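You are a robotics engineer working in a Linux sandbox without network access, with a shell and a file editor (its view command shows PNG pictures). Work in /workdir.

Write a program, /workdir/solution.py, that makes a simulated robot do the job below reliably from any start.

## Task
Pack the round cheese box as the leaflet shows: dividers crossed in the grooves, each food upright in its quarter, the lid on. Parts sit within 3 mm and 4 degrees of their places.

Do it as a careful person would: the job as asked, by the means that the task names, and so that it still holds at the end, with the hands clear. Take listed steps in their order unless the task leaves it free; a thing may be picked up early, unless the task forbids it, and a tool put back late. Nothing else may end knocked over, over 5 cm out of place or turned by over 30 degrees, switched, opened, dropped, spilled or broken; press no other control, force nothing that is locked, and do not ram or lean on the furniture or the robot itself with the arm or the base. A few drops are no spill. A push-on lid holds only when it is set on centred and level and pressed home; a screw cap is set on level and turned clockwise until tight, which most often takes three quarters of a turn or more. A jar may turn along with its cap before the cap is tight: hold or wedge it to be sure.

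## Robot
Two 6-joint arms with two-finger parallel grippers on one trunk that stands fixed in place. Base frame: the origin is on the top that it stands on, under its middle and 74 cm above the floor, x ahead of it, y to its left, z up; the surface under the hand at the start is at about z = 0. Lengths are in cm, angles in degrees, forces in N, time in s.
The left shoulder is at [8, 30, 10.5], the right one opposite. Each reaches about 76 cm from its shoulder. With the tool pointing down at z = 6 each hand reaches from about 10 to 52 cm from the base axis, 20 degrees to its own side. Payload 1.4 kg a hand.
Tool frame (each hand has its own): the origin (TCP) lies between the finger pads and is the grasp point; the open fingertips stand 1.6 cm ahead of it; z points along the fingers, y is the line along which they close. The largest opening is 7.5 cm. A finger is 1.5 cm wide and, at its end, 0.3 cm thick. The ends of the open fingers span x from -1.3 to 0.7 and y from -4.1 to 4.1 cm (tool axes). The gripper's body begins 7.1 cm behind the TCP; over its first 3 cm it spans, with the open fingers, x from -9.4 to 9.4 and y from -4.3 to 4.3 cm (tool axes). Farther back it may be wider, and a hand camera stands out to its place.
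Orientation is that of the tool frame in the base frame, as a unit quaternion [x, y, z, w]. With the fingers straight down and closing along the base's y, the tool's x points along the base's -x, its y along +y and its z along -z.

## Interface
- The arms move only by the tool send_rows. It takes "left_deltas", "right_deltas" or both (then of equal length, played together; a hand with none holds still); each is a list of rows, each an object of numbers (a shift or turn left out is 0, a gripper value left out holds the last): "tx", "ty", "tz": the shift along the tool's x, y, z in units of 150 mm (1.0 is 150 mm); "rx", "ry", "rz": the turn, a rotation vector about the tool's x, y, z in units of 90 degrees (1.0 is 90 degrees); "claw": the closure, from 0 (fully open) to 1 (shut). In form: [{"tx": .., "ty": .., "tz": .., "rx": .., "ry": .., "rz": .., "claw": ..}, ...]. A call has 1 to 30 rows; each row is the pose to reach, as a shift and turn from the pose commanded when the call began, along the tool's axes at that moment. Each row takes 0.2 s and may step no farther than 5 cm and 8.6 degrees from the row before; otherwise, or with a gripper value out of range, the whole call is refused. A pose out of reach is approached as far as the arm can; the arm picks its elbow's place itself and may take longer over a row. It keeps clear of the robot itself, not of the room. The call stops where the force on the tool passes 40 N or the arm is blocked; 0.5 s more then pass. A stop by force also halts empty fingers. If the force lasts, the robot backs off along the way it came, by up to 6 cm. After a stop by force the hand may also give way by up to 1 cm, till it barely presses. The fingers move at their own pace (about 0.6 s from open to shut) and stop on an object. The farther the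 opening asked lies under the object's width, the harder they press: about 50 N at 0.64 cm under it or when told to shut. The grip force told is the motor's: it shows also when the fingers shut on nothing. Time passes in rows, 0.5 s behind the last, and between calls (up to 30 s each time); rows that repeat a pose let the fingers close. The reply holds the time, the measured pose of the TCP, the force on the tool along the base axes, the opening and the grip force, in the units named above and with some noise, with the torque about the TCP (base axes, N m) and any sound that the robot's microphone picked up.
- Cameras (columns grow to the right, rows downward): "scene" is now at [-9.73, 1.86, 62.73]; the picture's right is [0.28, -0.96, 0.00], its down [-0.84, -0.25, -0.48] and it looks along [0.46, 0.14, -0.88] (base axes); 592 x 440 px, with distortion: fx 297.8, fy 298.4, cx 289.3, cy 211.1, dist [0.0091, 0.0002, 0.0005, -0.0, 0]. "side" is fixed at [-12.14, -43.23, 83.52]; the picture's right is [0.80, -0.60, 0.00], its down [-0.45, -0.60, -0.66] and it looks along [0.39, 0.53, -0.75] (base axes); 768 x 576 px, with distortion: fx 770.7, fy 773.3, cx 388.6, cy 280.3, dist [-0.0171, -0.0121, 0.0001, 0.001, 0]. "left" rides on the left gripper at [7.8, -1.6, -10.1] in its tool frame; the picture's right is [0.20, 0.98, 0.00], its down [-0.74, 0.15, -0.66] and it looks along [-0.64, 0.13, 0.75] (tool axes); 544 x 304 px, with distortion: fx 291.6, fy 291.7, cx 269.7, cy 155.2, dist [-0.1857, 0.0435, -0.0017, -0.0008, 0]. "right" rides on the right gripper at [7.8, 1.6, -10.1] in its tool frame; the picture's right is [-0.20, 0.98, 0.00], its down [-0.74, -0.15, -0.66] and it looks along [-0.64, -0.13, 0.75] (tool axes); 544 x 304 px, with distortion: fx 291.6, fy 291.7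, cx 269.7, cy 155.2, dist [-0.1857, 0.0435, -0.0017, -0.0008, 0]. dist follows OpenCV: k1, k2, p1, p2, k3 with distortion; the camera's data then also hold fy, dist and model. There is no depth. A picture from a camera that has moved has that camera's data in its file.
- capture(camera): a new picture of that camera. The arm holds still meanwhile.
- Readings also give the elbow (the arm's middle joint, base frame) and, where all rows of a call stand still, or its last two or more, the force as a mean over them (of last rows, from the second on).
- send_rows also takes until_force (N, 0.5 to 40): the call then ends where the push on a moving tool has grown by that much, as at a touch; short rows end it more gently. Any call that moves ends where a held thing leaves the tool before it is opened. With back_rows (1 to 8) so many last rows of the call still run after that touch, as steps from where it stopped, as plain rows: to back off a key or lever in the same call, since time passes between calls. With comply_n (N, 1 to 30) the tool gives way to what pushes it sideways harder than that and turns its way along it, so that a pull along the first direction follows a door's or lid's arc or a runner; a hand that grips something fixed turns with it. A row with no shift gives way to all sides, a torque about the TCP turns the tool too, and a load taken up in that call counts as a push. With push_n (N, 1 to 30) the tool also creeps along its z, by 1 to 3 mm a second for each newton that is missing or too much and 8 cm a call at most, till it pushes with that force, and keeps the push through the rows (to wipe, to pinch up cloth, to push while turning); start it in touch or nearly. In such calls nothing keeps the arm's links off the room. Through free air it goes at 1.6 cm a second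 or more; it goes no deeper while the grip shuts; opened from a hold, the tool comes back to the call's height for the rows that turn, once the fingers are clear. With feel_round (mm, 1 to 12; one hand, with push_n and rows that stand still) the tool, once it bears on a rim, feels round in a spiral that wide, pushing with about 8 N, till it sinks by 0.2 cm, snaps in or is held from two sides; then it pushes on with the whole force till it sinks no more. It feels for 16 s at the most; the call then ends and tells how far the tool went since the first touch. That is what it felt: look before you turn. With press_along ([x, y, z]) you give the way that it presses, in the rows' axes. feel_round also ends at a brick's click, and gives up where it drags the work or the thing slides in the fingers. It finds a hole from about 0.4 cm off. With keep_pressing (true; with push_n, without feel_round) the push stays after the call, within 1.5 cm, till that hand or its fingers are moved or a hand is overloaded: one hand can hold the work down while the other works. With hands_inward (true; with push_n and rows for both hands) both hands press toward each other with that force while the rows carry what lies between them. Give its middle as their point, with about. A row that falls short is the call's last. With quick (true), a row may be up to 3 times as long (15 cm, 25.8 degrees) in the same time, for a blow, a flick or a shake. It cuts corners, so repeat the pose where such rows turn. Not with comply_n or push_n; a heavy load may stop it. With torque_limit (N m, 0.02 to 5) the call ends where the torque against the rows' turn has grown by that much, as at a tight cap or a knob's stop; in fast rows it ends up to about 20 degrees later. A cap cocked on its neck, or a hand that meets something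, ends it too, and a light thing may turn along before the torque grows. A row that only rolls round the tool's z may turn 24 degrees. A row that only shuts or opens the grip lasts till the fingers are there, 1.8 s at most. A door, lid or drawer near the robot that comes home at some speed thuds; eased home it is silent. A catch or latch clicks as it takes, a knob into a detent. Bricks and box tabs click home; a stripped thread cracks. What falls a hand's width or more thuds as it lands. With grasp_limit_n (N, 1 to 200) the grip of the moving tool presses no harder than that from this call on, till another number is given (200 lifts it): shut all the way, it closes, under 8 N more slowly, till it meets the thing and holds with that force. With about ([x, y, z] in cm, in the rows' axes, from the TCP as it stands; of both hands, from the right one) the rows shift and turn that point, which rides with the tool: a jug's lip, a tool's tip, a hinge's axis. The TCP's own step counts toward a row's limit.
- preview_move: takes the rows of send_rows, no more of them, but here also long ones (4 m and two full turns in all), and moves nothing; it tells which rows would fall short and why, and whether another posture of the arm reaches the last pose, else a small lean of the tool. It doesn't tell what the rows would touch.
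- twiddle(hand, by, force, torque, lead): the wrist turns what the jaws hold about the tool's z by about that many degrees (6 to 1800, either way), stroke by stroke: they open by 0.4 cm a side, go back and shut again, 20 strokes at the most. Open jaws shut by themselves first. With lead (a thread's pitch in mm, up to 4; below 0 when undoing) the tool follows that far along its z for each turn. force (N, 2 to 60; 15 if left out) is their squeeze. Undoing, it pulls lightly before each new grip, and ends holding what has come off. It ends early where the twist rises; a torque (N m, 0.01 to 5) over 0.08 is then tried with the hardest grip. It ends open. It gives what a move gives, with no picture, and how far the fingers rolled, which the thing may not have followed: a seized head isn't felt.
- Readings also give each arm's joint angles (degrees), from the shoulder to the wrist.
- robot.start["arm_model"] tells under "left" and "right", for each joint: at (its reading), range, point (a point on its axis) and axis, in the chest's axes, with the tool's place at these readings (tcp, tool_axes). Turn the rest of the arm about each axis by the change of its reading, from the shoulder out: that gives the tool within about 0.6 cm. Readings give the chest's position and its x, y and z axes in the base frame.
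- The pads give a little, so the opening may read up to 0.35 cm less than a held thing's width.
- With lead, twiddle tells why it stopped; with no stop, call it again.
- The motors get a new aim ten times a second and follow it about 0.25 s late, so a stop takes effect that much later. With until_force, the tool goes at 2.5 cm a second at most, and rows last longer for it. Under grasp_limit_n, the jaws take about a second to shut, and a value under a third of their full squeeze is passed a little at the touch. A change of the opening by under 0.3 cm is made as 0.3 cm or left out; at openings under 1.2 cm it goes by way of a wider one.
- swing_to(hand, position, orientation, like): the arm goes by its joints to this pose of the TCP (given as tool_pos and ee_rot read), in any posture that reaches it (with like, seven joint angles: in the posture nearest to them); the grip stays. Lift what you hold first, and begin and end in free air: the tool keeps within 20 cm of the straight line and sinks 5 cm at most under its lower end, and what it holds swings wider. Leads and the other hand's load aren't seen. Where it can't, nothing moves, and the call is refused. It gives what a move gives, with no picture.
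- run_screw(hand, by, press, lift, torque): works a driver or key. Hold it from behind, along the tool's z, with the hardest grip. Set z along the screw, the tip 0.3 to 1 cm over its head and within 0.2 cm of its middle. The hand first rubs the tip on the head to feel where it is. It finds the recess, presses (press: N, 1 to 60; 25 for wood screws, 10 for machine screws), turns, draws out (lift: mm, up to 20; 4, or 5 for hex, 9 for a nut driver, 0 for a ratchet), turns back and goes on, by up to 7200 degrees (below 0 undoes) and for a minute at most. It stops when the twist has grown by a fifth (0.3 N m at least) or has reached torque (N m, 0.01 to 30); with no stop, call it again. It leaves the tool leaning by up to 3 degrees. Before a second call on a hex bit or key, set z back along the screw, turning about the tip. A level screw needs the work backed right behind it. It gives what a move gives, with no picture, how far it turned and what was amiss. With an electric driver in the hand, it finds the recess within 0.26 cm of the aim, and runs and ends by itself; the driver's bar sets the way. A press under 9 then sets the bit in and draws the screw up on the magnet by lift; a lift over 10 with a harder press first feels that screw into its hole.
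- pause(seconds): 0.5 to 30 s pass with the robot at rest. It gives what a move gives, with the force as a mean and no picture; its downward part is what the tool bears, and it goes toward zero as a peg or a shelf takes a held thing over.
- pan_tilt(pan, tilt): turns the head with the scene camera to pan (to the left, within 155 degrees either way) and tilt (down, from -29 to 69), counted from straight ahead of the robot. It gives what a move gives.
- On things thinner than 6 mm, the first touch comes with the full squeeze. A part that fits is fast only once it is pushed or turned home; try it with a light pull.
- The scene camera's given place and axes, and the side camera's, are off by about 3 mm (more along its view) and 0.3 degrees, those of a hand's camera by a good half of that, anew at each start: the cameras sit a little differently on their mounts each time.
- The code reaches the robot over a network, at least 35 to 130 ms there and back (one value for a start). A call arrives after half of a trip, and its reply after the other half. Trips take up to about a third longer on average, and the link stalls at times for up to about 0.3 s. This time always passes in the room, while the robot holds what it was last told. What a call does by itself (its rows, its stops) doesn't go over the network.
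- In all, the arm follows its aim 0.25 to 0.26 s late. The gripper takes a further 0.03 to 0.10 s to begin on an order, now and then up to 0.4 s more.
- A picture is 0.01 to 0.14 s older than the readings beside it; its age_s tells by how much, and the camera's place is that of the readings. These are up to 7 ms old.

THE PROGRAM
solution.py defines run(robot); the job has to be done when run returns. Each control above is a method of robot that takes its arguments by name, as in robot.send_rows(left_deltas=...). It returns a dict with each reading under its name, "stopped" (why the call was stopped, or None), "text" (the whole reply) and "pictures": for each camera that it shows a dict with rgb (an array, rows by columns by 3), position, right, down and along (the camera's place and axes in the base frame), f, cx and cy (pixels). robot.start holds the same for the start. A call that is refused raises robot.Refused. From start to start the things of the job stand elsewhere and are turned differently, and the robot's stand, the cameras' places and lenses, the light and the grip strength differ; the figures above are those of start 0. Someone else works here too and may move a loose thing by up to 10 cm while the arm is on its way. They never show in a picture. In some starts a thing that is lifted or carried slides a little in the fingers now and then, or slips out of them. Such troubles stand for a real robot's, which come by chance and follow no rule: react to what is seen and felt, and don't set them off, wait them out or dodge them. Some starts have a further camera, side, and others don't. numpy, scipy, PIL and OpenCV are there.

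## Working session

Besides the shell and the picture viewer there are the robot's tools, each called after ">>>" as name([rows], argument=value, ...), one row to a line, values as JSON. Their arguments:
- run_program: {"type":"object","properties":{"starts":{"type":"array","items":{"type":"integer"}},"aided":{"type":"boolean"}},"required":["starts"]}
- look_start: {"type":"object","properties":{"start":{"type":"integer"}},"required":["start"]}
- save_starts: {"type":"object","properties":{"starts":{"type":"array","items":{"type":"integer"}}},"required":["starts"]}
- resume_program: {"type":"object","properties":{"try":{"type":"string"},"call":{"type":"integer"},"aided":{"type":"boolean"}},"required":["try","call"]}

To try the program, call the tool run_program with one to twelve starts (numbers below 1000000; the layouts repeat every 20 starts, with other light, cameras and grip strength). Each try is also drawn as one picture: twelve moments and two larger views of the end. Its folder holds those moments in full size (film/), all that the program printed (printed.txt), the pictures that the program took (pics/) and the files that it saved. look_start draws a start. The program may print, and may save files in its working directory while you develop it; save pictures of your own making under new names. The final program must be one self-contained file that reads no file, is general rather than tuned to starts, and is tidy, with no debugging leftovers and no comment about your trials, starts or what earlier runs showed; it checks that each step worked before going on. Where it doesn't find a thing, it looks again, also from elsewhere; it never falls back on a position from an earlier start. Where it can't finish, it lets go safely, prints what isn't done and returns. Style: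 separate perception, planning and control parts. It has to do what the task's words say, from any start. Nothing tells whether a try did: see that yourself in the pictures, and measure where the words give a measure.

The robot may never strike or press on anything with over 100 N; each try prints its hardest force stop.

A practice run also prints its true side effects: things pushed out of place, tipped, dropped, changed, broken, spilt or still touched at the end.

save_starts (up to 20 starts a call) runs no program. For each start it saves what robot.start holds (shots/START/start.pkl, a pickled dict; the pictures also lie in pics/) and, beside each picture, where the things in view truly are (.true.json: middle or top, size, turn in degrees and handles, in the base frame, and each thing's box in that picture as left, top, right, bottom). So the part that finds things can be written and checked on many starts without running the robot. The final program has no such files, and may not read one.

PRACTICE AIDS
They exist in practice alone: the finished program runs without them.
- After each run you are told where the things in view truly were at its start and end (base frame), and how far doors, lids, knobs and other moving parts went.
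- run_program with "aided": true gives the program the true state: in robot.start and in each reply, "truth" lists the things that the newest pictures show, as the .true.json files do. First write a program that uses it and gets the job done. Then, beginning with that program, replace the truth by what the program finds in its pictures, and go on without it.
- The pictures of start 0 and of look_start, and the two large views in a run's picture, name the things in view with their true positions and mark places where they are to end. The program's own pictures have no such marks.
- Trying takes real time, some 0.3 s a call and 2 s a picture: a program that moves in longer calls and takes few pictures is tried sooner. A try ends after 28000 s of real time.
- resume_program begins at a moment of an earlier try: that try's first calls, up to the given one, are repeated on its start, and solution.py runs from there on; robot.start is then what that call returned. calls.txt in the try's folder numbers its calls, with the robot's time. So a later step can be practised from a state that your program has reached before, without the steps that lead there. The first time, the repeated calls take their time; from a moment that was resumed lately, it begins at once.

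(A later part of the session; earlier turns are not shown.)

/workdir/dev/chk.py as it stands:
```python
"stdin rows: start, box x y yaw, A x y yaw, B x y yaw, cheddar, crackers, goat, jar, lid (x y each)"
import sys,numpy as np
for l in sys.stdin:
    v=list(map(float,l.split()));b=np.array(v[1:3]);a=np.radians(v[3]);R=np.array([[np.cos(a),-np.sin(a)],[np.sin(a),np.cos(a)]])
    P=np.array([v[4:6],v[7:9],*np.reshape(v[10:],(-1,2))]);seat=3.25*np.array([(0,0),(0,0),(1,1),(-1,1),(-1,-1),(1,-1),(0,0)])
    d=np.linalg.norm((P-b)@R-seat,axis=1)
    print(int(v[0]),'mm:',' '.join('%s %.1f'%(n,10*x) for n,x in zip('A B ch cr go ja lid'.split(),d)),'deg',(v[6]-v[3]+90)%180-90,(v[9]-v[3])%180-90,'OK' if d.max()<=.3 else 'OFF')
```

>>> run_program(starts=[300,301,302,303,304,305,306,307,308,309,310,311])

```text
start 300: the program ran to its end; ended at 777 s after 332 calls; force stops 0; side effects: none; picture: runs/042_start300/film.png
truly, at the start (base frame, cm): round cheese box middle [28.3, 14.6, 2.8], turned -62.0 degrees; notched divider middle [35.5, -11.7, 2.6], turned -90.0 degrees; notched divider middle [40.0, -11.7, 2.6], turned -90.0 degrees; waxed cheddar truckle middle [19.3, -16.6, 2.3], turned -90.0 degrees; cracker stack middle [19.3, -6.6, 2.5], turned -90.0 degrees; herb goat cheese middle [28.0, -16.6, 2.2], turned -90.0 degrees; fig chutney jar middle [28.0, -6.6, 2.6], turned -90.0 degrees; round box lid middle [29.3, 42.5, 2.4], turned -91.0 degrees; lid tray middle [29.3, 42.5, 0.6], turned -91.0 degrees; picnic cheese box leaflet middle [56.8, 14.6, 13.3], turned -93.0 degrees; picnic tray middle [28.8, -11.6, 1.0], turned -90.0 degrees
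truly, at the end (base frame, cm): round cheese box middle [28.6, 14.5, 2.8], turned -63.0 degrees; notched divider middle [28.6, 14.5, 2.7], turned -63.0 degrees; notched divider middle [28.6, 14.5, 2.7], turned -153.0 degrees; waxed cheddar truckle middle [33.0, 13.1, 2.4], turned -61.0 degrees; cracker stack middle [30.0, 18.9, 2.6], turned -135.0 degrees; herb goat cheese middle [24.3, 15.8, 2.3], turned -44.0 degrees; fig chutney jar middle [27.2, 10.1, 2.7], turned -58.0 degrees; round box lid middle [28.5, 14.6, 6.4], turned -151.0 degrees; green napkin middle [17.9, 84.6, 2.0], its own corners [[8.5, 80.9, 0.1], [13.8, 91.7, 0.1], [15.7, 88.2, 2.9], [27.3, 74.1, 0.1]], 25% lying open; picnic tray middle [28.8, -11.7, 1.0], turned -90.0 degrees
Setback: the left hand was stopped: stopped in row 10 (left hand): the held thing left the tool; the commanded pose is now the measured one
Setback: the right hand was stopped: stopped in row 9 (right hand): the held thing left the tool; the commanded pose is now the measured one
Setback: the right hand was stopped: stopped in row 11 (right hand): the held thing left the tool; the commanded pose is now the measured one

start 301: the program ran to its end; ended at 491 s after 238 calls; force stops 0; side effects: none; picture: runs/042_start301/film.png
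truly, at the start (base frame, cm): round cheese box middle [31.4, 9.9, 2.8], turned -83.0 degrees; notched divider middle [39.0, -14.5, 2.6], turned -74.0 degrees; notched divider middle [43.3, -13.3, 2.6], turned -74.0 degrees; waxed cheddar truckle middle [24.9, -23.9, 2.3], turned -74.0 degrees; cracker stack middle [22.1, -14.3, 2.5], turned -74.0 degrees; herb goat cheese middle [33.2, -21.4, 2.2], turned -74.0 degrees; fig chutney jar middle [30.4, -11.8, 2.6], turned -74.0 degrees; round box lid middle [34.7, 37.0, 2.4], turned -89.0 degrees; lid tray middle [34.7, 37.0, 0.6], turned -89.0 degrees; picnic tray middle [32.6, -16.4, 1.0], turned -74.0 degrees; picnic cheese box leaflet middle [61.4, 10.8, 13.3], turned -93.0 degrees
truly, at the end (base frame, cm): round cheese box middle [38.9, 12.4, 2.8], turned -82.0 degrees; notched divider middle [38.9, 12.4, 2.7], turned -82.0 degrees; notched divider middle [39.0, 12.4, 2.7], turned 8.0 degrees; waxed cheddar truckle middle [42.7, 9.6, 2.4], turned -52.0 degrees; cracker stack middle [41.6, 16.1, 2.6], turned -17.0 degrees; herb goat cheese middle [35.2, 15.0, 2.3], turned 0.0 degrees; fig chutney jar middle [36.1, 8.7, 2.7], turned -55.0 degrees; round box lid middle [39.0, 12.3, 6.4], turned -136.0 degrees; picnic tray middle [32.6, -16.4, 1.0], turned -74.0 degrees; green napkin middle [22.9, 79.6, 2.0], its own corners [[13.5, 75.9, 0.1], [18.8, 86.7, 0.1], [20.7, 83.2, 2.9], [32.3, 69.1, 0.1]], 25% lying open
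Setback: the box has been moved

start 302: the program ran to its end; ended at 561 s after 255 calls; force stops 0; side effects: none; picture: runs/042_start302/film.png
truly, at the start (base frame, cm): round cheese box middle [27.7, 15.6, 2.8], turned -87.0 degrees; notched divider middle [35.5, -12.6, 2.6], turned -89.0 degrees; notched divider middle [40.0, -12.5, 2.6], turned -89.0 degrees; waxed cheddar truckle middle [19.4, -17.8, 2.3], turned -89.0 degrees; cracker stack middle [19.3, -7.8, 2.5], turned -89.0 degrees; herb goat cheese middle [28.1, -17.7, 2.2], turned -89.0 degrees; fig chutney jar middle [28.0, -7.7, 2.6], turned -89.0 degrees; round box lid middle [28.6, 40.5, 2.4], turned -93.0 degrees; lid tray middle [28.6, 40.5, 0.6], turned -93.0 degrees; picnic cheese box leaflet middle [54.8, 13.1, 13.3], turned -91.0 degrees; picnic tray middle [28.8, -12.6, 1.0], turned -89.0 degrees
truly, at the end (base frame, cm): round cheese box middle [27.7, 15.6, 2.8], turned -87.0 degrees; notched divider middle [27.7, 15.6, 2.7], turned -87.0 degrees; notched divider middle [27.7, 15.6, 2.7], turned 3.0 degrees; waxed cheddar truckle middle [31.1, 12.5, 2.4], turned -5.0 degrees; cracker stack middle [30.7, 19.0, 2.6], turned 30.0 degrees; herb goat cheese middle [24.3, 18.6, 2.3], turned -35.0 degrees; fig chutney jar middle [24.5, 12.2, 2.7], turned -87.0 degrees; round box lid middle [27.7, 15.7, 6.4], turned -150.0 degrees; green napkin middle [17.9, 84.6, 2.0], its own corners [[8.5, 80.9, 0.1], [13.8, 91.7, 0.1], [15.7, 88.2, 2.9], [27.3, 74.1, 0.1]], 25% lying open; picnic tray middle [28.8, -12.6, 1.0], turned -89.0 degrees

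start 303: the program ran to its end; ended at 470 s after 229 calls; force stops 0; side effects: none; picture: runs/042_start303/film.png
truly, at the start (base frame, cm): round cheese box middle [30.7, 10.2, 2.8], turned -94.0 degrees; notched divider middle [39.7, -17.1, 2.6], turned -91.0 degrees; notched divider middle [44.2, -17.2, 2.6], turned -91.0 degrees; waxed cheddar truckle middle [23.4, -21.8, 2.3], turned -91.0 degrees; cracker stack middle [23.6, -11.8, 2.5], turned -91.0 degrees; herb goat cheese middle [32.1, -22.0, 2.2], turned -91.0 degrees; fig chutney jar middle [32.3, -12.0, 2.6], turned -91.0 degrees; round box lid middle [33.1, 34.8, 2.4], turned -88.0 degrees; lid tray middle [33.1, 34.8, 0.6], turned -88.0 degrees; picnic tray middle [33.0, -17.0, 1.0], turned -91.0 degrees; picnic cheese box leaflet middle [59.8, 11.6, 13.3], turned -90.0 degrees
truly, at the end (base frame, cm): round cheese box middle [30.8, 10.3, 2.8], turned -94.0 degrees; notched divider middle [30.8, 10.3, 2.7], turned -94.0 degrees; notched divider middle [30.9, 10.2, 2.7], turned 176.0 degrees; waxed cheddar truckle middle [33.8, 6.9, 2.4], turned -83.0 degrees; cracker stack middle [34.4, 13.4, 2.6], turned 17.0 degrees; herb goat cheese middle [27.8, 13.7, 2.3], turned -29.0 degrees; fig chutney jar middle [27.4, 7.3, 2.7], turned -85.0 degrees; round box lid middle [30.8, 10.3, 6.4], turned -138.0 degrees; picnic tray middle [33.0, -17.0, 1.0], turned -91.0 degrees; green napkin middle [22.9, 79.6, 2.0], its own corners [[13.5, 75.9, 0.1], [18.8, 86.7, 0.1], [20.7, 83.2, 2.9], [32.3, 69.1, 0.1]], 25% lying open

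start 304: the program ran to its end; ended at 498 s after 235 calls; force stops 0; side effects: none; picture: runs/042_start304/film.png
truly, at the start (base frame, cm): round cheese box middle [27.4, 16.6, 2.8], turned -97.0 degrees; notched divider middle [34.2, -12.2, 2.6], turned -93.0 degrees; notched divider middle [38.7, -12.4, 2.6], turned -93.0 degrees; waxed cheddar truckle middle [17.7, -16.4, 2.3], turned -93.0 degrees; cracker stack middle [18.2, -6.5, 2.5], turned -93.0 degrees; herb goat cheese middle [26.4, -16.9, 2.2], turned -93.0 degrees; fig chutney jar middle [26.9, -6.9, 2.6], turned -93.0 degrees; round box lid middle [28.0, 41.8, 2.4], turned -89.0 degrees; lid tray middle [28.0, 41.8, 0.6], turned -89.0 degrees; picnic cheese box leaflet middle [55.9, 14.3, 13.3], turned -92.0 degrees; picnic tray middle [27.5, -11.9, 1.0], turned -93.0 degrees
truly, at the end (base frame, cm): round cheese box middle [27.9, 16.4, 2.8], turned -97.0 degrees; notched divider middle [27.9, 16.5, 2.7], turned -97.0 degrees; notched divider middle [28.0, 16.4, 2.7], turned -7.0 degrees; waxed cheddar truckle middle [30.7, 12.8, 2.4], turned -71.0 degrees; cracker stack middle [31.5, 19.2, 2.6], turned 17.0 degrees; herb goat cheese middle [25.0, 20.0, 2.3], turned -78.0 degrees; fig chutney jar middle [24.3, 13.7, 2.7], turned -100.0 degrees; round box lid middle [27.9, 16.5, 6.4], turned -150.0 degrees; green napkin middle [17.9, 84.6, 2.0], its own corners [[8.5, 80.9, 0.1], [13.8, 91.7, 0.1], [15.7, 88.2, 2.9], [27.3, 74.1, 0.1]], 25% lying open; picnic tray middle [27.5, -11.9, 1.0], turned -93.0 degrees

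start 305: the program ran to its end; ended at 493 s after 231 calls; force stops 0; side effects: none; picture: runs/042_start305/film.png
truly, at the start (base frame, cm): round cheese box middle [33.3, 9.4, 2.8], turned -100.0 degrees; notched divider middle [40.2, -14.5, 2.6], turned -85.0 degrees; notched divider middle [44.6, -14.1, 2.6], turned -85.0 degrees; waxed cheddar truckle middle [24.4, -20.8, 2.3], turned -85.0 degrees; cracker stack middle [23.6, -10.8, 2.5], turned -85.0 degrees; herb goat cheese middle [33.1, -20.1, 2.2], turned -85.0 degrees; fig chutney jar middle [32.3, -10.1, 2.6], turned -85.0 degrees; round box lid middle [33.3, 36.2, 2.4], turned -95.0 degrees; lid tray middle [33.3, 36.2, 0.6], turned -95.0 degrees; picnic tray middle [33.5, -15.0, 1.0], turned -85.0 degrees; picnic cheese box leaflet middle [61.9, 10.2, 13.3], turned -91.0 degrees
truly, at the end (base frame, cm): round cheese box middle [33.4, 9.7, 2.8], turned -100.0 degrees; notched divider middle [33.5, 9.7, 2.7], turned -100.0 degrees; notched divider middle [33.6, 9.7, 2.7], turned 170.0 degrees; waxed cheddar truckle middle [36.0, 6.0, 2.4], turned -92.0 degrees; cracker stack middle [37.2, 12.2, 2.6], turned 14.0 degrees; herb goat cheese middle [30.9, 13.4, 2.3], turned -31.0 degrees; fig chutney jar middle [29.7, 7.1, 2.7], turned -88.0 degrees; round box lid middle [33.5, 9.7, 6.4], turned -146.0 degrees; green napkin middle [22.9, 79.6, 2.0], its own corners [[13.5, 75.9, 0.1], [18.8, 86.7, 0.1], [20.7, 83.2, 2.9], [32.3, 69.1, 0.1]], 25% lying open; picnic tray middle [33.5, -15.0, 1.0], turned -85.0 degrees

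start 306: the program ran to its end; ended at 501 s after 230 calls; force stops 0; side effects: none; picture: runs/042_start306/film.png
truly, at the start (base frame, cm): round cheese box middle [30.4, 9.6, 2.8], turned -90.0 degrees; notched divider middle [39.9, -16.2, 2.6], turned -90.0 degrees; notched divider middle [44.4, -16.2, 2.6], turned -90.0 degrees; waxed cheddar truckle middle [23.7, -21.4, 2.3], turned -90.0 degrees; cracker stack middle [23.6, -11.4, 2.5], turned -90.0 degrees; herb goat cheese middle [32.4, -21.3, 2.2], turned -90.0 degrees; fig chutney jar middle [32.3, -11.3, 2.6], turned -90.0 degrees; round box lid middle [33.1, 34.3, 2.4], turned -84.0 degrees; lid tray middle [33.1, 34.3, 0.6], turned -84.0 degrees; picnic tray middle [33.2, -16.3, 1.0], turned -90.0 degrees; picnic cheese box leaflet middle [60.6, 10.1, 13.3], turned -93.0 degrees
truly, at the end (base frame, cm): round cheese box middle [30.4, 9.7, 2.8], turned -90.0 degrees; notched divider middle [30.4, 9.7, 2.7], turned -90.0 degrees; notched divider middle [30.4, 9.7, 2.7], turned -180.0 degrees; waxed cheddar truckle middle [33.7, 6.5, 2.4], turned -77.0 degrees; cracker stack middle [33.7, 13.0, 2.6], turned 21.0 degrees; herb goat cheese middle [27.1, 13.0, 2.3], turned -24.0 degrees; fig chutney jar middle [27.2, 6.5, 2.7], turned -81.0 degrees; round box lid middle [30.5, 9.6, 6.4], turned -136.0 degrees; picnic tray middle [33.1, -16.3, 1.0], turned -89.0 degrees; green napkin middle [22.9, 79.6, 2.0], its own corners [[13.5, 75.9, 0.1], [18.8, 86.7, 0.1], [20.7, 83.2, 2.9], [32.3, 69.1, 0.1]], 25% lying open

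start 307: the program ran to its end; ended at 463 s after 237 calls; force stops 0; side effects: none; picture: runs/042_start307/film.png
truly, at the start (base frame, cm): round cheese box middle [27.7, 30.7, 2.8], turned -101.0 degrees; notched divider middle [34.2, 6.4, 2.6], turned -92.0 degrees; notched divider middle [38.7, 6.3, 2.6], turned -92.0 degrees; waxed cheddar truckle middle [17.9, 1.9, 2.3], turned -92.0 degrees; cracker stack middle [18.1, 11.9, 2.5], turned -92.0 degrees; herb goat cheese middle [26.5, 1.6, 2.2], turned -92.0 degrees; fig chutney jar middle [26.8, 11.6, 2.6], turned -92.0 degrees; round box lid middle [29.0, 54.7, 2.4], turned -86.0 degrees; picnic cheese box leaflet middle [54.7, 27.9, 13.3], turned -91.0 degrees; picnic tray middle [27.5, 6.6, 1.0], turned -92.0 degrees; lid tray middle [29.0, 54.7, 0.6], turned -86.0 degrees
truly, at the end (base frame, cm): round cheese box middle [27.8, 30.7, 2.8], turned -101.0 degrees; notched divider middle [27.8, 30.6, 2.7], turned 79.0 degrees; notched divider middle [27.8, 30.7, 2.7], turned -11.0 degrees; waxed cheddar truckle middle [30.2, 26.9, 2.4], turned -83.0 degrees; cracker stack middle [31.5, 33.2, 2.6], turned -5.0 degrees; herb goat cheese middle [25.2, 34.5, 2.3], turned -91.0 degrees; fig chutney jar middle [24.0, 28.1, 2.7], turned -11.0 degrees; round box lid middle [27.8, 30.7, 6.4], turned -136.0 degrees; lid tray middle [29.0, 54.7, 0.6], turned -86.0 degrees; green napkin middle [17.9, 99.6, 2.0], its own corners [[8.5, 95.9, 0.1], [13.8, 106.7, 0.1], [15.7, 103.2, 2.9], [27.3, 89.1, 0.1]], 25% lying open

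start 308: the program ran to its end; ended at 493 s after 238 calls; force stops 0; side effects: none; picture: runs/042_start308/film.png
truly, at the start (base frame, cm): round cheese box middle [30.8, 10.0, 2.8], turned -81.0 degrees; notched divider middle [39.5, -17.8, 2.6], turned -92.0 degrees; notched divider middle [44.0, -18.0, 2.6], turned -92.0 degrees; waxed cheddar truckle middle [23.1, -22.1, 2.3], turned -92.0 degrees; cracker stack middle [23.5, -12.1, 2.5], turned -92.0 degrees; herb goat cheese middle [31.8, -22.5, 2.2], turned -92.0 degrees; fig chutney jar middle [32.2, -12.5, 2.6], turned -92.0 degrees; round box lid middle [33.3, 36.3, 2.4], turned -100.0 degrees; lid tray middle [33.3, 36.3, 0.6], turned -100.0 degrees; picnic tray middle [32.8, -17.5, 1.0], turned -92.0 degrees; picnic cheese box leaflet middle [60.4, 10.6, 13.3], turned -87.0 degrees
truly, at the end (base frame, cm): round cheese box middle [30.8, 10.1, 2.8], turned -80.0 degrees; notched divider middle [30.9, 10.2, 2.7], turned -80.0 degrees; notched divider middle [30.9, 10.1, 2.7], turned -170.0 degrees; waxed cheddar truckle middle [34.5, 7.5, 2.4], turned -69.0 degrees; cracker stack middle [33.5, 13.8, 2.6], turned 29.0 degrees; fig chutney jar middle [28.2, 6.4, 2.7], turned -72.0 degrees; round box lid middle [30.9, 10.1, 6.4], turned -145.0 degrees; picnic tray middle [32.7, -17.5, 1.0], turned -92.0 degrees; green napkin middle [22.9, 79.6, 2.0], its own corners [[13.5, 75.9, 0.1], [18.8, 86.7, 0.1], [20.7, 83.2, 2.9], [32.3, 69.1, 0.1]], 25% lying open

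start 309: the program ran to its end; ended at 720 s after 333 calls; force stops 0; side effects: none; picture: runs/042_start309/film.png
truly, at the start (base frame, cm): round cheese box middle [31.6, 11.7, 2.8], turned -99.0 degrees; notched divider middle [40.0, -18.6, 2.6], turned -99.0 degrees; notched divider middle [44.5, -19.2, 2.6], turned -99.0 degrees; waxed cheddar truckle middle [23.3, -21.1, 2.3], turned -99.0 degrees; cracker stack middle [24.7, -11.2, 2.5], turned -99.0 degrees; herb goat cheese middle [31.9, -22.4, 2.2], turned -99.0 degrees; fig chutney jar middle [33.3, -12.5, 2.6], turned -99.0 degrees; round box lid middle [33.9, 35.0, 2.4], turned -89.0 degrees; lid tray middle [33.9, 35.0, 0.6], turned -89.0 degrees; picnic tray middle [33.4, -17.6, 1.0], turned -99.0 degrees; picnic cheese box leaflet middle [59.1, 10.0, 13.3], turned -90.0 degrees
truly, at the end (base frame, cm): round cheese box middle [23.1, 12.9, 2.8], turned -101.0 degrees; notched divider middle [23.1, 12.9, 2.7], turned -101.0 degrees; notched divider middle [23.1, 12.9, 2.7], turned 169.0 degrees; waxed cheddar truckle middle [25.7, 9.2, 2.4], turned 25.0 degrees; cracker stack middle [26.9, 15.4, 2.6], turned 6.0 degrees; herb goat cheese middle [20.6, 16.7, 2.3], turned -42.0 degrees; fig chutney jar middle [19.4, 10.4, 2.7], turned -101.0 degrees; round box lid middle [23.1, 12.9, 6.4], turned -138.0 degrees; picnic tray middle [33.4, -17.6, 1.0], turned -99.0 degrees; green napkin middle [22.9, 79.6, 2.0], its own corners [[13.5, 75.9, 0.1], [18.8, 86.7, 0.1], [20.7, 83.2, 2.9], [32.3, 69.1, 0.1]], 25% lying open
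Setback: the box is not where it was expected
Setback: the divider with its notch down can't be brought to its place

start 310: the program ran to its end; ended at 507 s after 225 calls; force stops 0; side effects: none; picture: runs/042_start310/film.png
truly, at the start (base frame, cm): round cheese box middle [30.4, 10.7, 2.8], turned -68.0 degrees; notched divider middle [39.8, -17.1, 2.6], turned -97.0 degrees; notched divider middle [44.2, -17.7, 2.6], turned -97.0 degrees; waxed cheddar truckle middle [23.1, -20.1, 2.3], turned -97.0 degrees; cracker stack middle [24.3, -10.2, 2.5], turned -97.0 degrees; herb goat cheese middle [31.7, -21.2, 2.2], turned -97.0 degrees; fig chutney jar middle [32.9, -11.3, 2.6], turned -97.0 degrees; round box lid middle [34.3, 36.8, 2.4], turned -93.0 degrees; lid tray middle [34.3, 36.8, 0.6], turned -93.0 degrees; picnic tray middle [33.1, -16.3, 1.0], turned -97.0 degrees; picnic cheese box leaflet middle [60.9, 9.7, 13.3], turned -88.0 degrees
truly, at the end (base frame, cm): round cheese box middle [30.4, 10.8, 2.8], turned -68.0 degrees; notched divider middle [30.4, 10.8, 2.7], turned -68.0 degrees; notched divider middle [30.5, 10.9, 2.7], turned -158.0 degrees; waxed cheddar truckle middle [34.6, 9.0, 2.4], turned -63.0 degrees; cracker stack middle [32.1, 15.0, 2.6], turned -145.0 degrees; herb goat cheese middle [26.2, 12.5, 2.3], turned -9.0 degrees; fig chutney jar middle [28.5, 6.6, 2.7], turned -66.0 degrees; round box lid middle [30.3, 10.9, 6.4], turned -147.0 degrees; picnic tray middle [33.1, -16.3, 1.0], turned -97.0 degrees; green napkin middle [22.9, 79.6, 2.0], its own corners [[13.5, 75.9, 0.1], [18.8, 86.7, 0.1], [20.7, 83.2, 2.9], [32.3, 69.1, 0.1]], 25% lying open

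start 311: the program ran to its end; ended at 542 s after 261 calls; force stops 0; side effects: none; picture: runs/042_start311/film.png
truly, at the start (base frame, cm): round cheese box middle [27.5, 17.1, 2.8], turned -94.0 degrees; notched divider middle [35.0, -10.9, 2.6], turned -88.0 degrees; notched divider middle [39.5, -10.7, 2.6], turned -88.0 degrees; waxed cheddar truckle middle [19.0, -16.6, 2.3], turned -88.0 degrees; cracker stack middle [18.6, -6.6, 2.5], turned -88.0 degrees; herb goat cheese middle [27.7, -16.2, 2.2], turned -88.0 degrees; fig chutney jar middle [27.3, -6.2, 2.6], turned -88.0 degrees; round box lid middle [28.0, 39.9, 2.4], turned -87.0 degrees; lid tray middle [28.0, 39.9, 0.6], turned -87.0 degrees; picnic cheese box leaflet middle [55.3, 16.1, 13.3], turned -86.0 degrees; picnic tray middle [28.3, -11.2, 1.0], turned -88.0 degrees
truly, at the end (base frame, cm): round cheese box middle [27.6, 17.2, 2.8], turned -94.0 degrees; notched divider middle [27.7, 17.2, 2.7], turned -94.0 degrees; notched divider middle [27.6, 17.2, 2.7], turned -4.0 degrees; waxed cheddar truckle middle [30.5, 13.8, 2.4], turned -59.0 degrees; cracker stack middle [31.1, 20.1, 2.6], turned 29.0 degrees; herb goat cheese middle [24.6, 20.6, 2.3], turned -42.0 degrees; fig chutney jar middle [24.2, 14.2, 2.7], turned -94.0 degrees; round box lid middle [27.7, 17.2, 6.4], turned -144.0 degrees; green napkin middle [17.9, 84.6, 2.0], its own corners [[8.5, 80.9, 0.1], [13.8, 91.7, 0.1], [15.7, 88.2, 2.9], [27.3, 74.1, 0.1]], 25% lying open; picnic tray middle [28.3, -11.2, 1.0], turned -88.0 degrees
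```

```bash
cd /workdir/dev; python chk.py <<'E'
300 28.6 14.5 -63 28.6 14.5 -63 28.6 14.5 -153 33.0 13.1 30.0 18.9 24.3 15.8 27.2 10.1 28.5 14.6
301 38.9 12.4 -82 38.9 12.4 -82 39.0 12.4 8 42.7 9.6 41.6 16.1 35.2 15.0 36.1 8.7 39.0 12.3
302 27.7 15.6 -87 27.7 15.6 -87 27.7 15.6 3 31.1 12.5 30.7 19.0 24.3 18.6 24.5 12.2 27.7 15.7
303 30.8 10.3 -94 30.8 10.3 -94 30.9 10.2 176 33.8 6.9 34.4 13.4 27.8 13.7 27.4 7.3 30.8 10.3
304 27.9 16.4 -97 27.9 16.5 -97 28.0 16.4 -7 30.7 12.8 31.5 19.2 25.0 20.0 24.3 13.7 27.9 16.5
305 33.4 9.7 -100 33.5 9.7 -100 33.6 9.7 170 36.0 6.0 37.2 12.2 30.9 13.4 29.7 7.1 33.5 9.7
306 30.4 9.7 -90 30.4 9.7 -90 30.4 9.7 -180 33.7 6.5 33.7 13.0 27.1 13.0 27.2 6.5 30.5 9.6
307 27.8 30.7 -101 27.8 30.6 79 27.8 30.7 -11 30.2 26.9 31.5 33.2 25.2 34.5 24.0 28.1 27.8 30.7
308 30.8 10.1 -80 30.9 10.2 -80 30.9 10.1 -170 34.5 7.5 33.5 13.8 27.0 12.7 28.2 6.4 30.9 10.1
309 23.1 12.9 -101 23.1 12.9 -101 23.1 12.9 169 25.7 9.2 26.9 15.4 20.6 16.7 19.4 10.4 23.1 12.9
310 30.4 10.8 -68 30.4 10.8 -68 30.5 10.9 -158 34.6 9.0 32.1 15.0 26.2 12.5 28.5 6.6 30.3 10.9
311 27.6 17.2 -94 27.7 17.2 -94 27.6 17.2 -4 30.5 13.8 31.1 20.1 24.6 20.6 24.2 14.2 27.7 17.2
E
ls ../runs/042_start308 ../runs/042_start308/film; ls ../runs/042_start308/pics | tail -30; cat ../runs/042_start308/printed.txt
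```

```text
300 mm: A 0.0 B 0.0 ch 0.4 cr 0.4 go 1.4 ja 0.4 lid 1.4 deg 0.0 0.0 OK
301 mm: A 0.0 B 1.0 ch 1.3 cr 0.7 go 1.7 ja 0.4 lid 1.4 deg 0.0 0.0 OK
302 mm: A 0.0 B 0.0 ch 0.3 cr 0.8 go 0.8 ja 1.3 lid 1.0 deg 0.0 0.0 OK
303 mm: A 0.0 B 1.4 ch 0.7 cr 1.6 go 0.7 ja 0.7 lid 0.0 deg 0.0 0.0 OK
304 mm: A 1.0 B 1.0 ch 0.4 cr 0.4 go 0.7 ja 1.3 lid 1.0 deg 0.0 0.0 OK
305 mm: A 1.0 B 2.0 ch 0.7 cr 1.4 go 1.5 ja 0.7 lid 1.0 deg 0.0 0.0 OK
306 mm: A 0.0 B 0.0 ch 0.7 cr 0.7 go 0.7 ja 0.7 lid 1.4 deg 0.0 0.0 OK
307 mm: A 1.0 B 0.0 ch 1.7 cr 1.3 go 0.3 ja 0.3 lid 0.0 deg 0.0 0.0 OK
308 mm: A 1.4 B 1.0 ch 0.7 cr 0.9 go 0.5 ja 0.7 lid 1.0 deg 0.0 0.0 OK
309 mm: A 0.0 B 0.0 ch 1.1 cr 0.7 go 0.7 ja 1.3 lid 0.0 deg 0.0 0.0 OK
310 mm: A 0.0 B 1.4 ch 0.3 cr 1.0 go 1.0 ja 1.1 lid 1.4 deg 0.0 0.0 OK
311 mm: A 1.0 B 0.0 ch 1.3 cr 1.2 go 0.7 ja 0.7 lid 1.0 deg 0.0 0.0 OK
../runs/042_start308:
calls.txt
film
film.png
pics
printed.txt
solution.py

../runs/042_start308/film:
00_0s.png
01_32s.png
02_58s.png
03_96s.png
04_103s.png
05_126s.png
06_156s.png
07_202s.png
08_258s.png
09_368s.png
10_460s.png
11_493s.png
231_right.json
231_right.png
237_right.json
237_right.png
242_left.json
242_left.png
244_left.json
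244_left.png
246_left.json
246_left.png
248_left.json
248_left.png
250_left.json
250_left.png
257_left.json
257_left.png
259_left.json
259_left.png
260_scene.json
260_scene.png
262_left.json
262_left.png
263_scene.json
263_scene.png
266_left.json
266_left.png
270_left.json
270_left.png
273_scene.json
273_scene.png
```

View /workdir/runs/042_start308/film.png

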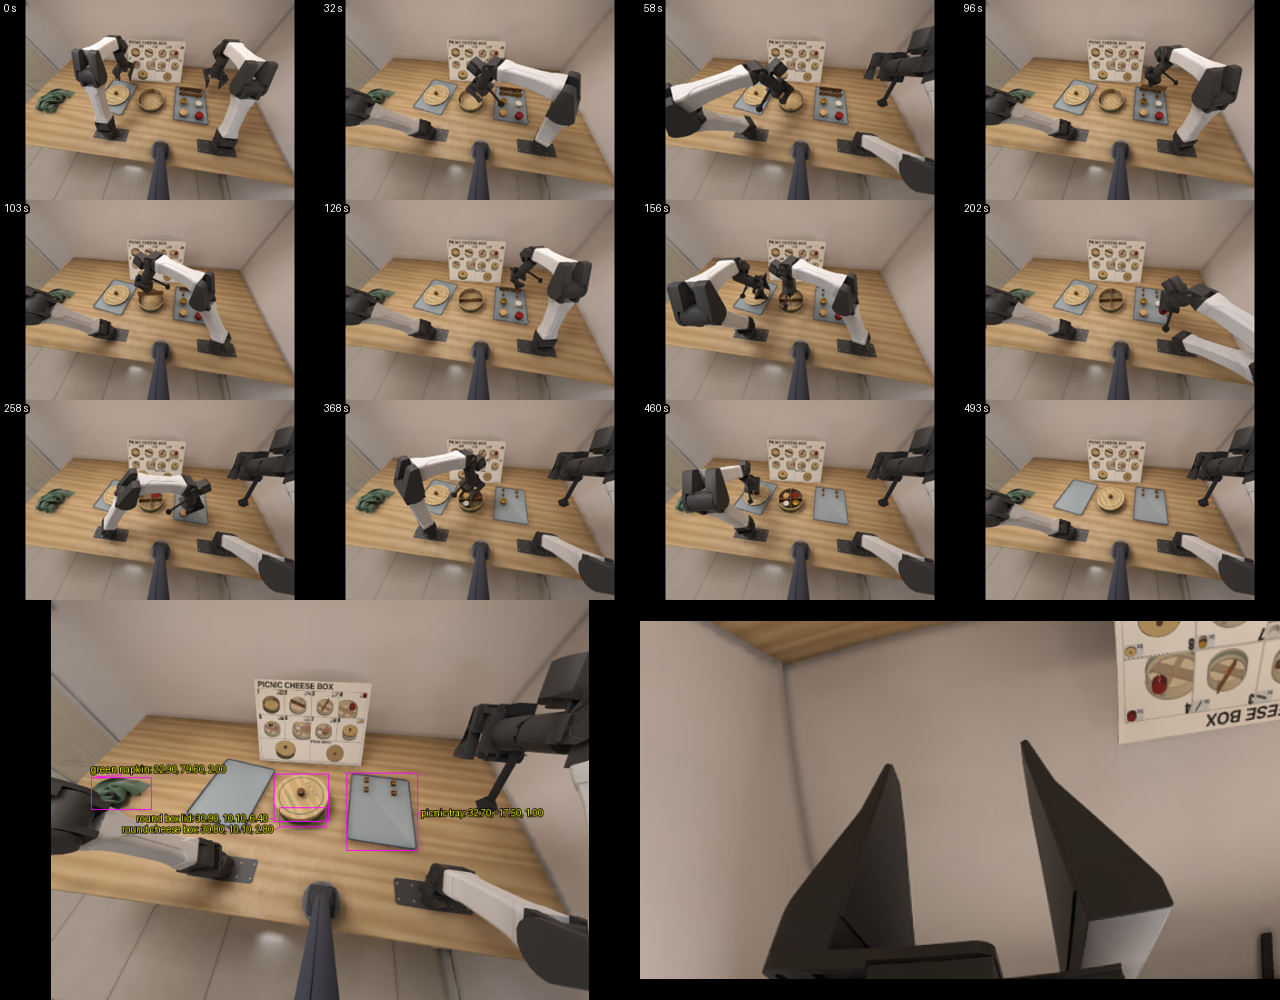

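```bash
cd /workdir/runs; tail -n 40 042_start308/calls.txt | cut -c1-150; ls 042_start308/pics | grep png | tr '\n' ' '
```

```text
199 415.8 s send_rows
200 416.7 s send_rows
201 417.6 s send_rows
202 418.8 s send_rows
203 420.4 s send_rows
204 420.4 s capture
205 426.6 s send_rows
206 431.7 s send_rows
207 436.6 s send_rows
208 436.7 s capture
209 442.0 s send_rows
210 442.1 s capture
211 447.5 s send_rows
212 447.5 s capture
213 454.9 s send_rows
214 454.9 s capture
215 456.7 s send_rows
216 456.7 s capture
217 458.8 s send_rows
218 459.8 s send_rows
219 462.5 s send_rows
220 463.3 s send_rows
221 465.8 s send_rows
222 465.9 s capture
223 470.5 s send_rows
224 470.5 s capture
225 470.9 s capture
226 472.4 s send_rows
227 472.5 s capture
228 472.9 s capture
229 474.1 s send_rows
230 477.8 s send_rows
231 477.8 s capture
232 479.4 s send_rows
233 481.1 s send_rows
234 482.9 s send_rows
235 483.0 s capture
236 488.3 s send_rows
237 493.0 s send_rows
238 493.1 s capture
000_left.png 000_right.png 000_scene.png 000_side.png 008_scene.png 011_right.png 012_right.png 014_right.png 017_right.png 023_left.png 024_left.png 027_left.png 030_left.png 036_right.png 038_right.png 046_right.png 047_scene.png 050_right.png 051_scene.png 052_scene.png 053_scene.png 055_right.png 056_scene.png 060_right.png 061_scene.png 063_right.png 068_right.png 071_right.png 073_right.png 079_right.png 080_scene.png 082_right.png 083_scene.png 087_left.png 089_right.png 090_left.png 094_right.png 095_left.png 098_right.png 105_right.png 108_right.png 110_right.png 116_right.png 118_right.png 120_right.png 123_right.png 132_right.png 137_left.png 140_left.png 142_left.png 144_left.png 147_left.png 153_left.png 156_left.png 159_left.png 161_left.png 168_left.png 171_left.png 173_left.png 175_left.png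 180_right.png 182_right.png 188_right.png 190_right.png 193_right.png 195_right.png 201_right.png 205_left.png 208_left.png 210_left.png 215_right.png 217_right.png 223_right.png 225_right.png 229_right.png 231_right.png 237_right.png 242_left.png 244_left.png 246_left.png 248_left.png 250_left.png 257_left.png 259_left.png 260_scene.png 262_left.png 263_scene.png 266_left.png 270_left.png 273_scene.png 
```

View /workdir/runs/042_start308/film/10_460s.png

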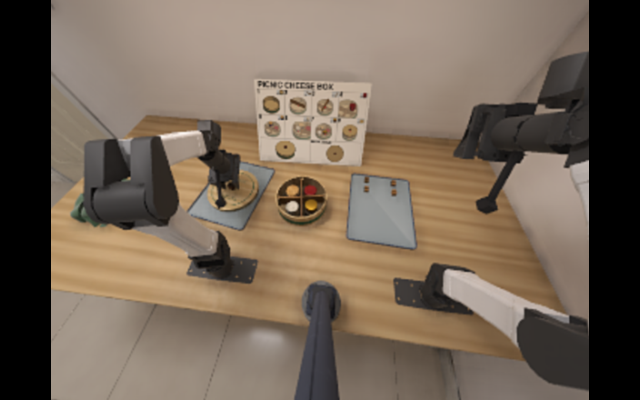

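```bash
cd /workdir
printf 'def run(robot):\n    robot.capture(camera="scene")\n' > solution.py
```

```text
(no output)
```

>>> resume_program(try="042_start308", call=218)

```text
start 308: the program ran to its end; ended at 460 s after 1 calls; force stops 0; side effects: none; picture: runs/043_start308/film.png
truly, at the start (base frame, cm): round cheese box middle [30.8, 10.0, 2.8], turned -81.0 degrees; notched divider middle [39.5, -17.8, 2.6], turned -92.0 degrees; notched divider middle [44.0, -18.0, 2.6], turned -92.0 degrees; waxed cheddar truckle middle [23.1, -22.1, 2.3], turned -92.0 degrees; cracker stack middle [23.5, -12.1, 2.5], turned -92.0 degrees; herb goat cheese middle [31.8, -22.5, 2.2], turned -92.0 degrees; fig chutney jar middle [32.2, -12.5, 2.6], turned -92.0 degrees; round box lid middle [33.3, 36.3, 2.4], turned -100.0 degrees; lid tray middle [33.3, 36.3, 0.6], turned -100.0 degrees; picnic tray middle [32.8, -17.5, 1.0], turned -92.0 degrees; picnic cheese box leaflet middle [60.4, 10.6, 13.3], turned -87.0 degrees
truly, at the end (base frame, cm): round cheese box middle [30.8, 10.1, 2.8], turned -80.0 degrees; notched divider middle [30.9, 10.2, 2.7], turned -80.0 degrees; notched divider middle [30.9, 10.1, 2.7], turned -170.0 degrees; waxed cheddar truckle middle [34.5, 7.5, 2.4], turned -69.0 degrees; cracker stack middle [33.5, 13.8, 2.6], turned 29.0 degrees; herb goat cheese middle [27.1, 12.7, 2.3], turned -16.0 degrees; fig chutney jar middle [28.2, 6.4, 2.7], turned -72.0 degrees; round box lid middle [33.3, 36.3, 2.4], turned -100.0 degrees; lid tray middle [33.3, 36.3, 0.6], turned -100.0 degrees; picnic tray middle [32.7, -17.5, 1.0], turned -92.0 degrees; picnic cheese box leaflet middle [60.4, 10.6, 13.3],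 turned -87.0 degrees; green napkin middle [22.9, 79.6, 2.0], its own corners [[13.5, 75.9, 0.1], [18.8, 86.7, 0.1], [20.7, 83.2, 2.9], [32.3, 69.1, 0.1]], 25% lying open
```

```bash
cd /workdir; cp solution_v65_final.py solution.py; cmp solution.py runs/042_start308/solution.py && echo restored
```

```text
restored
```

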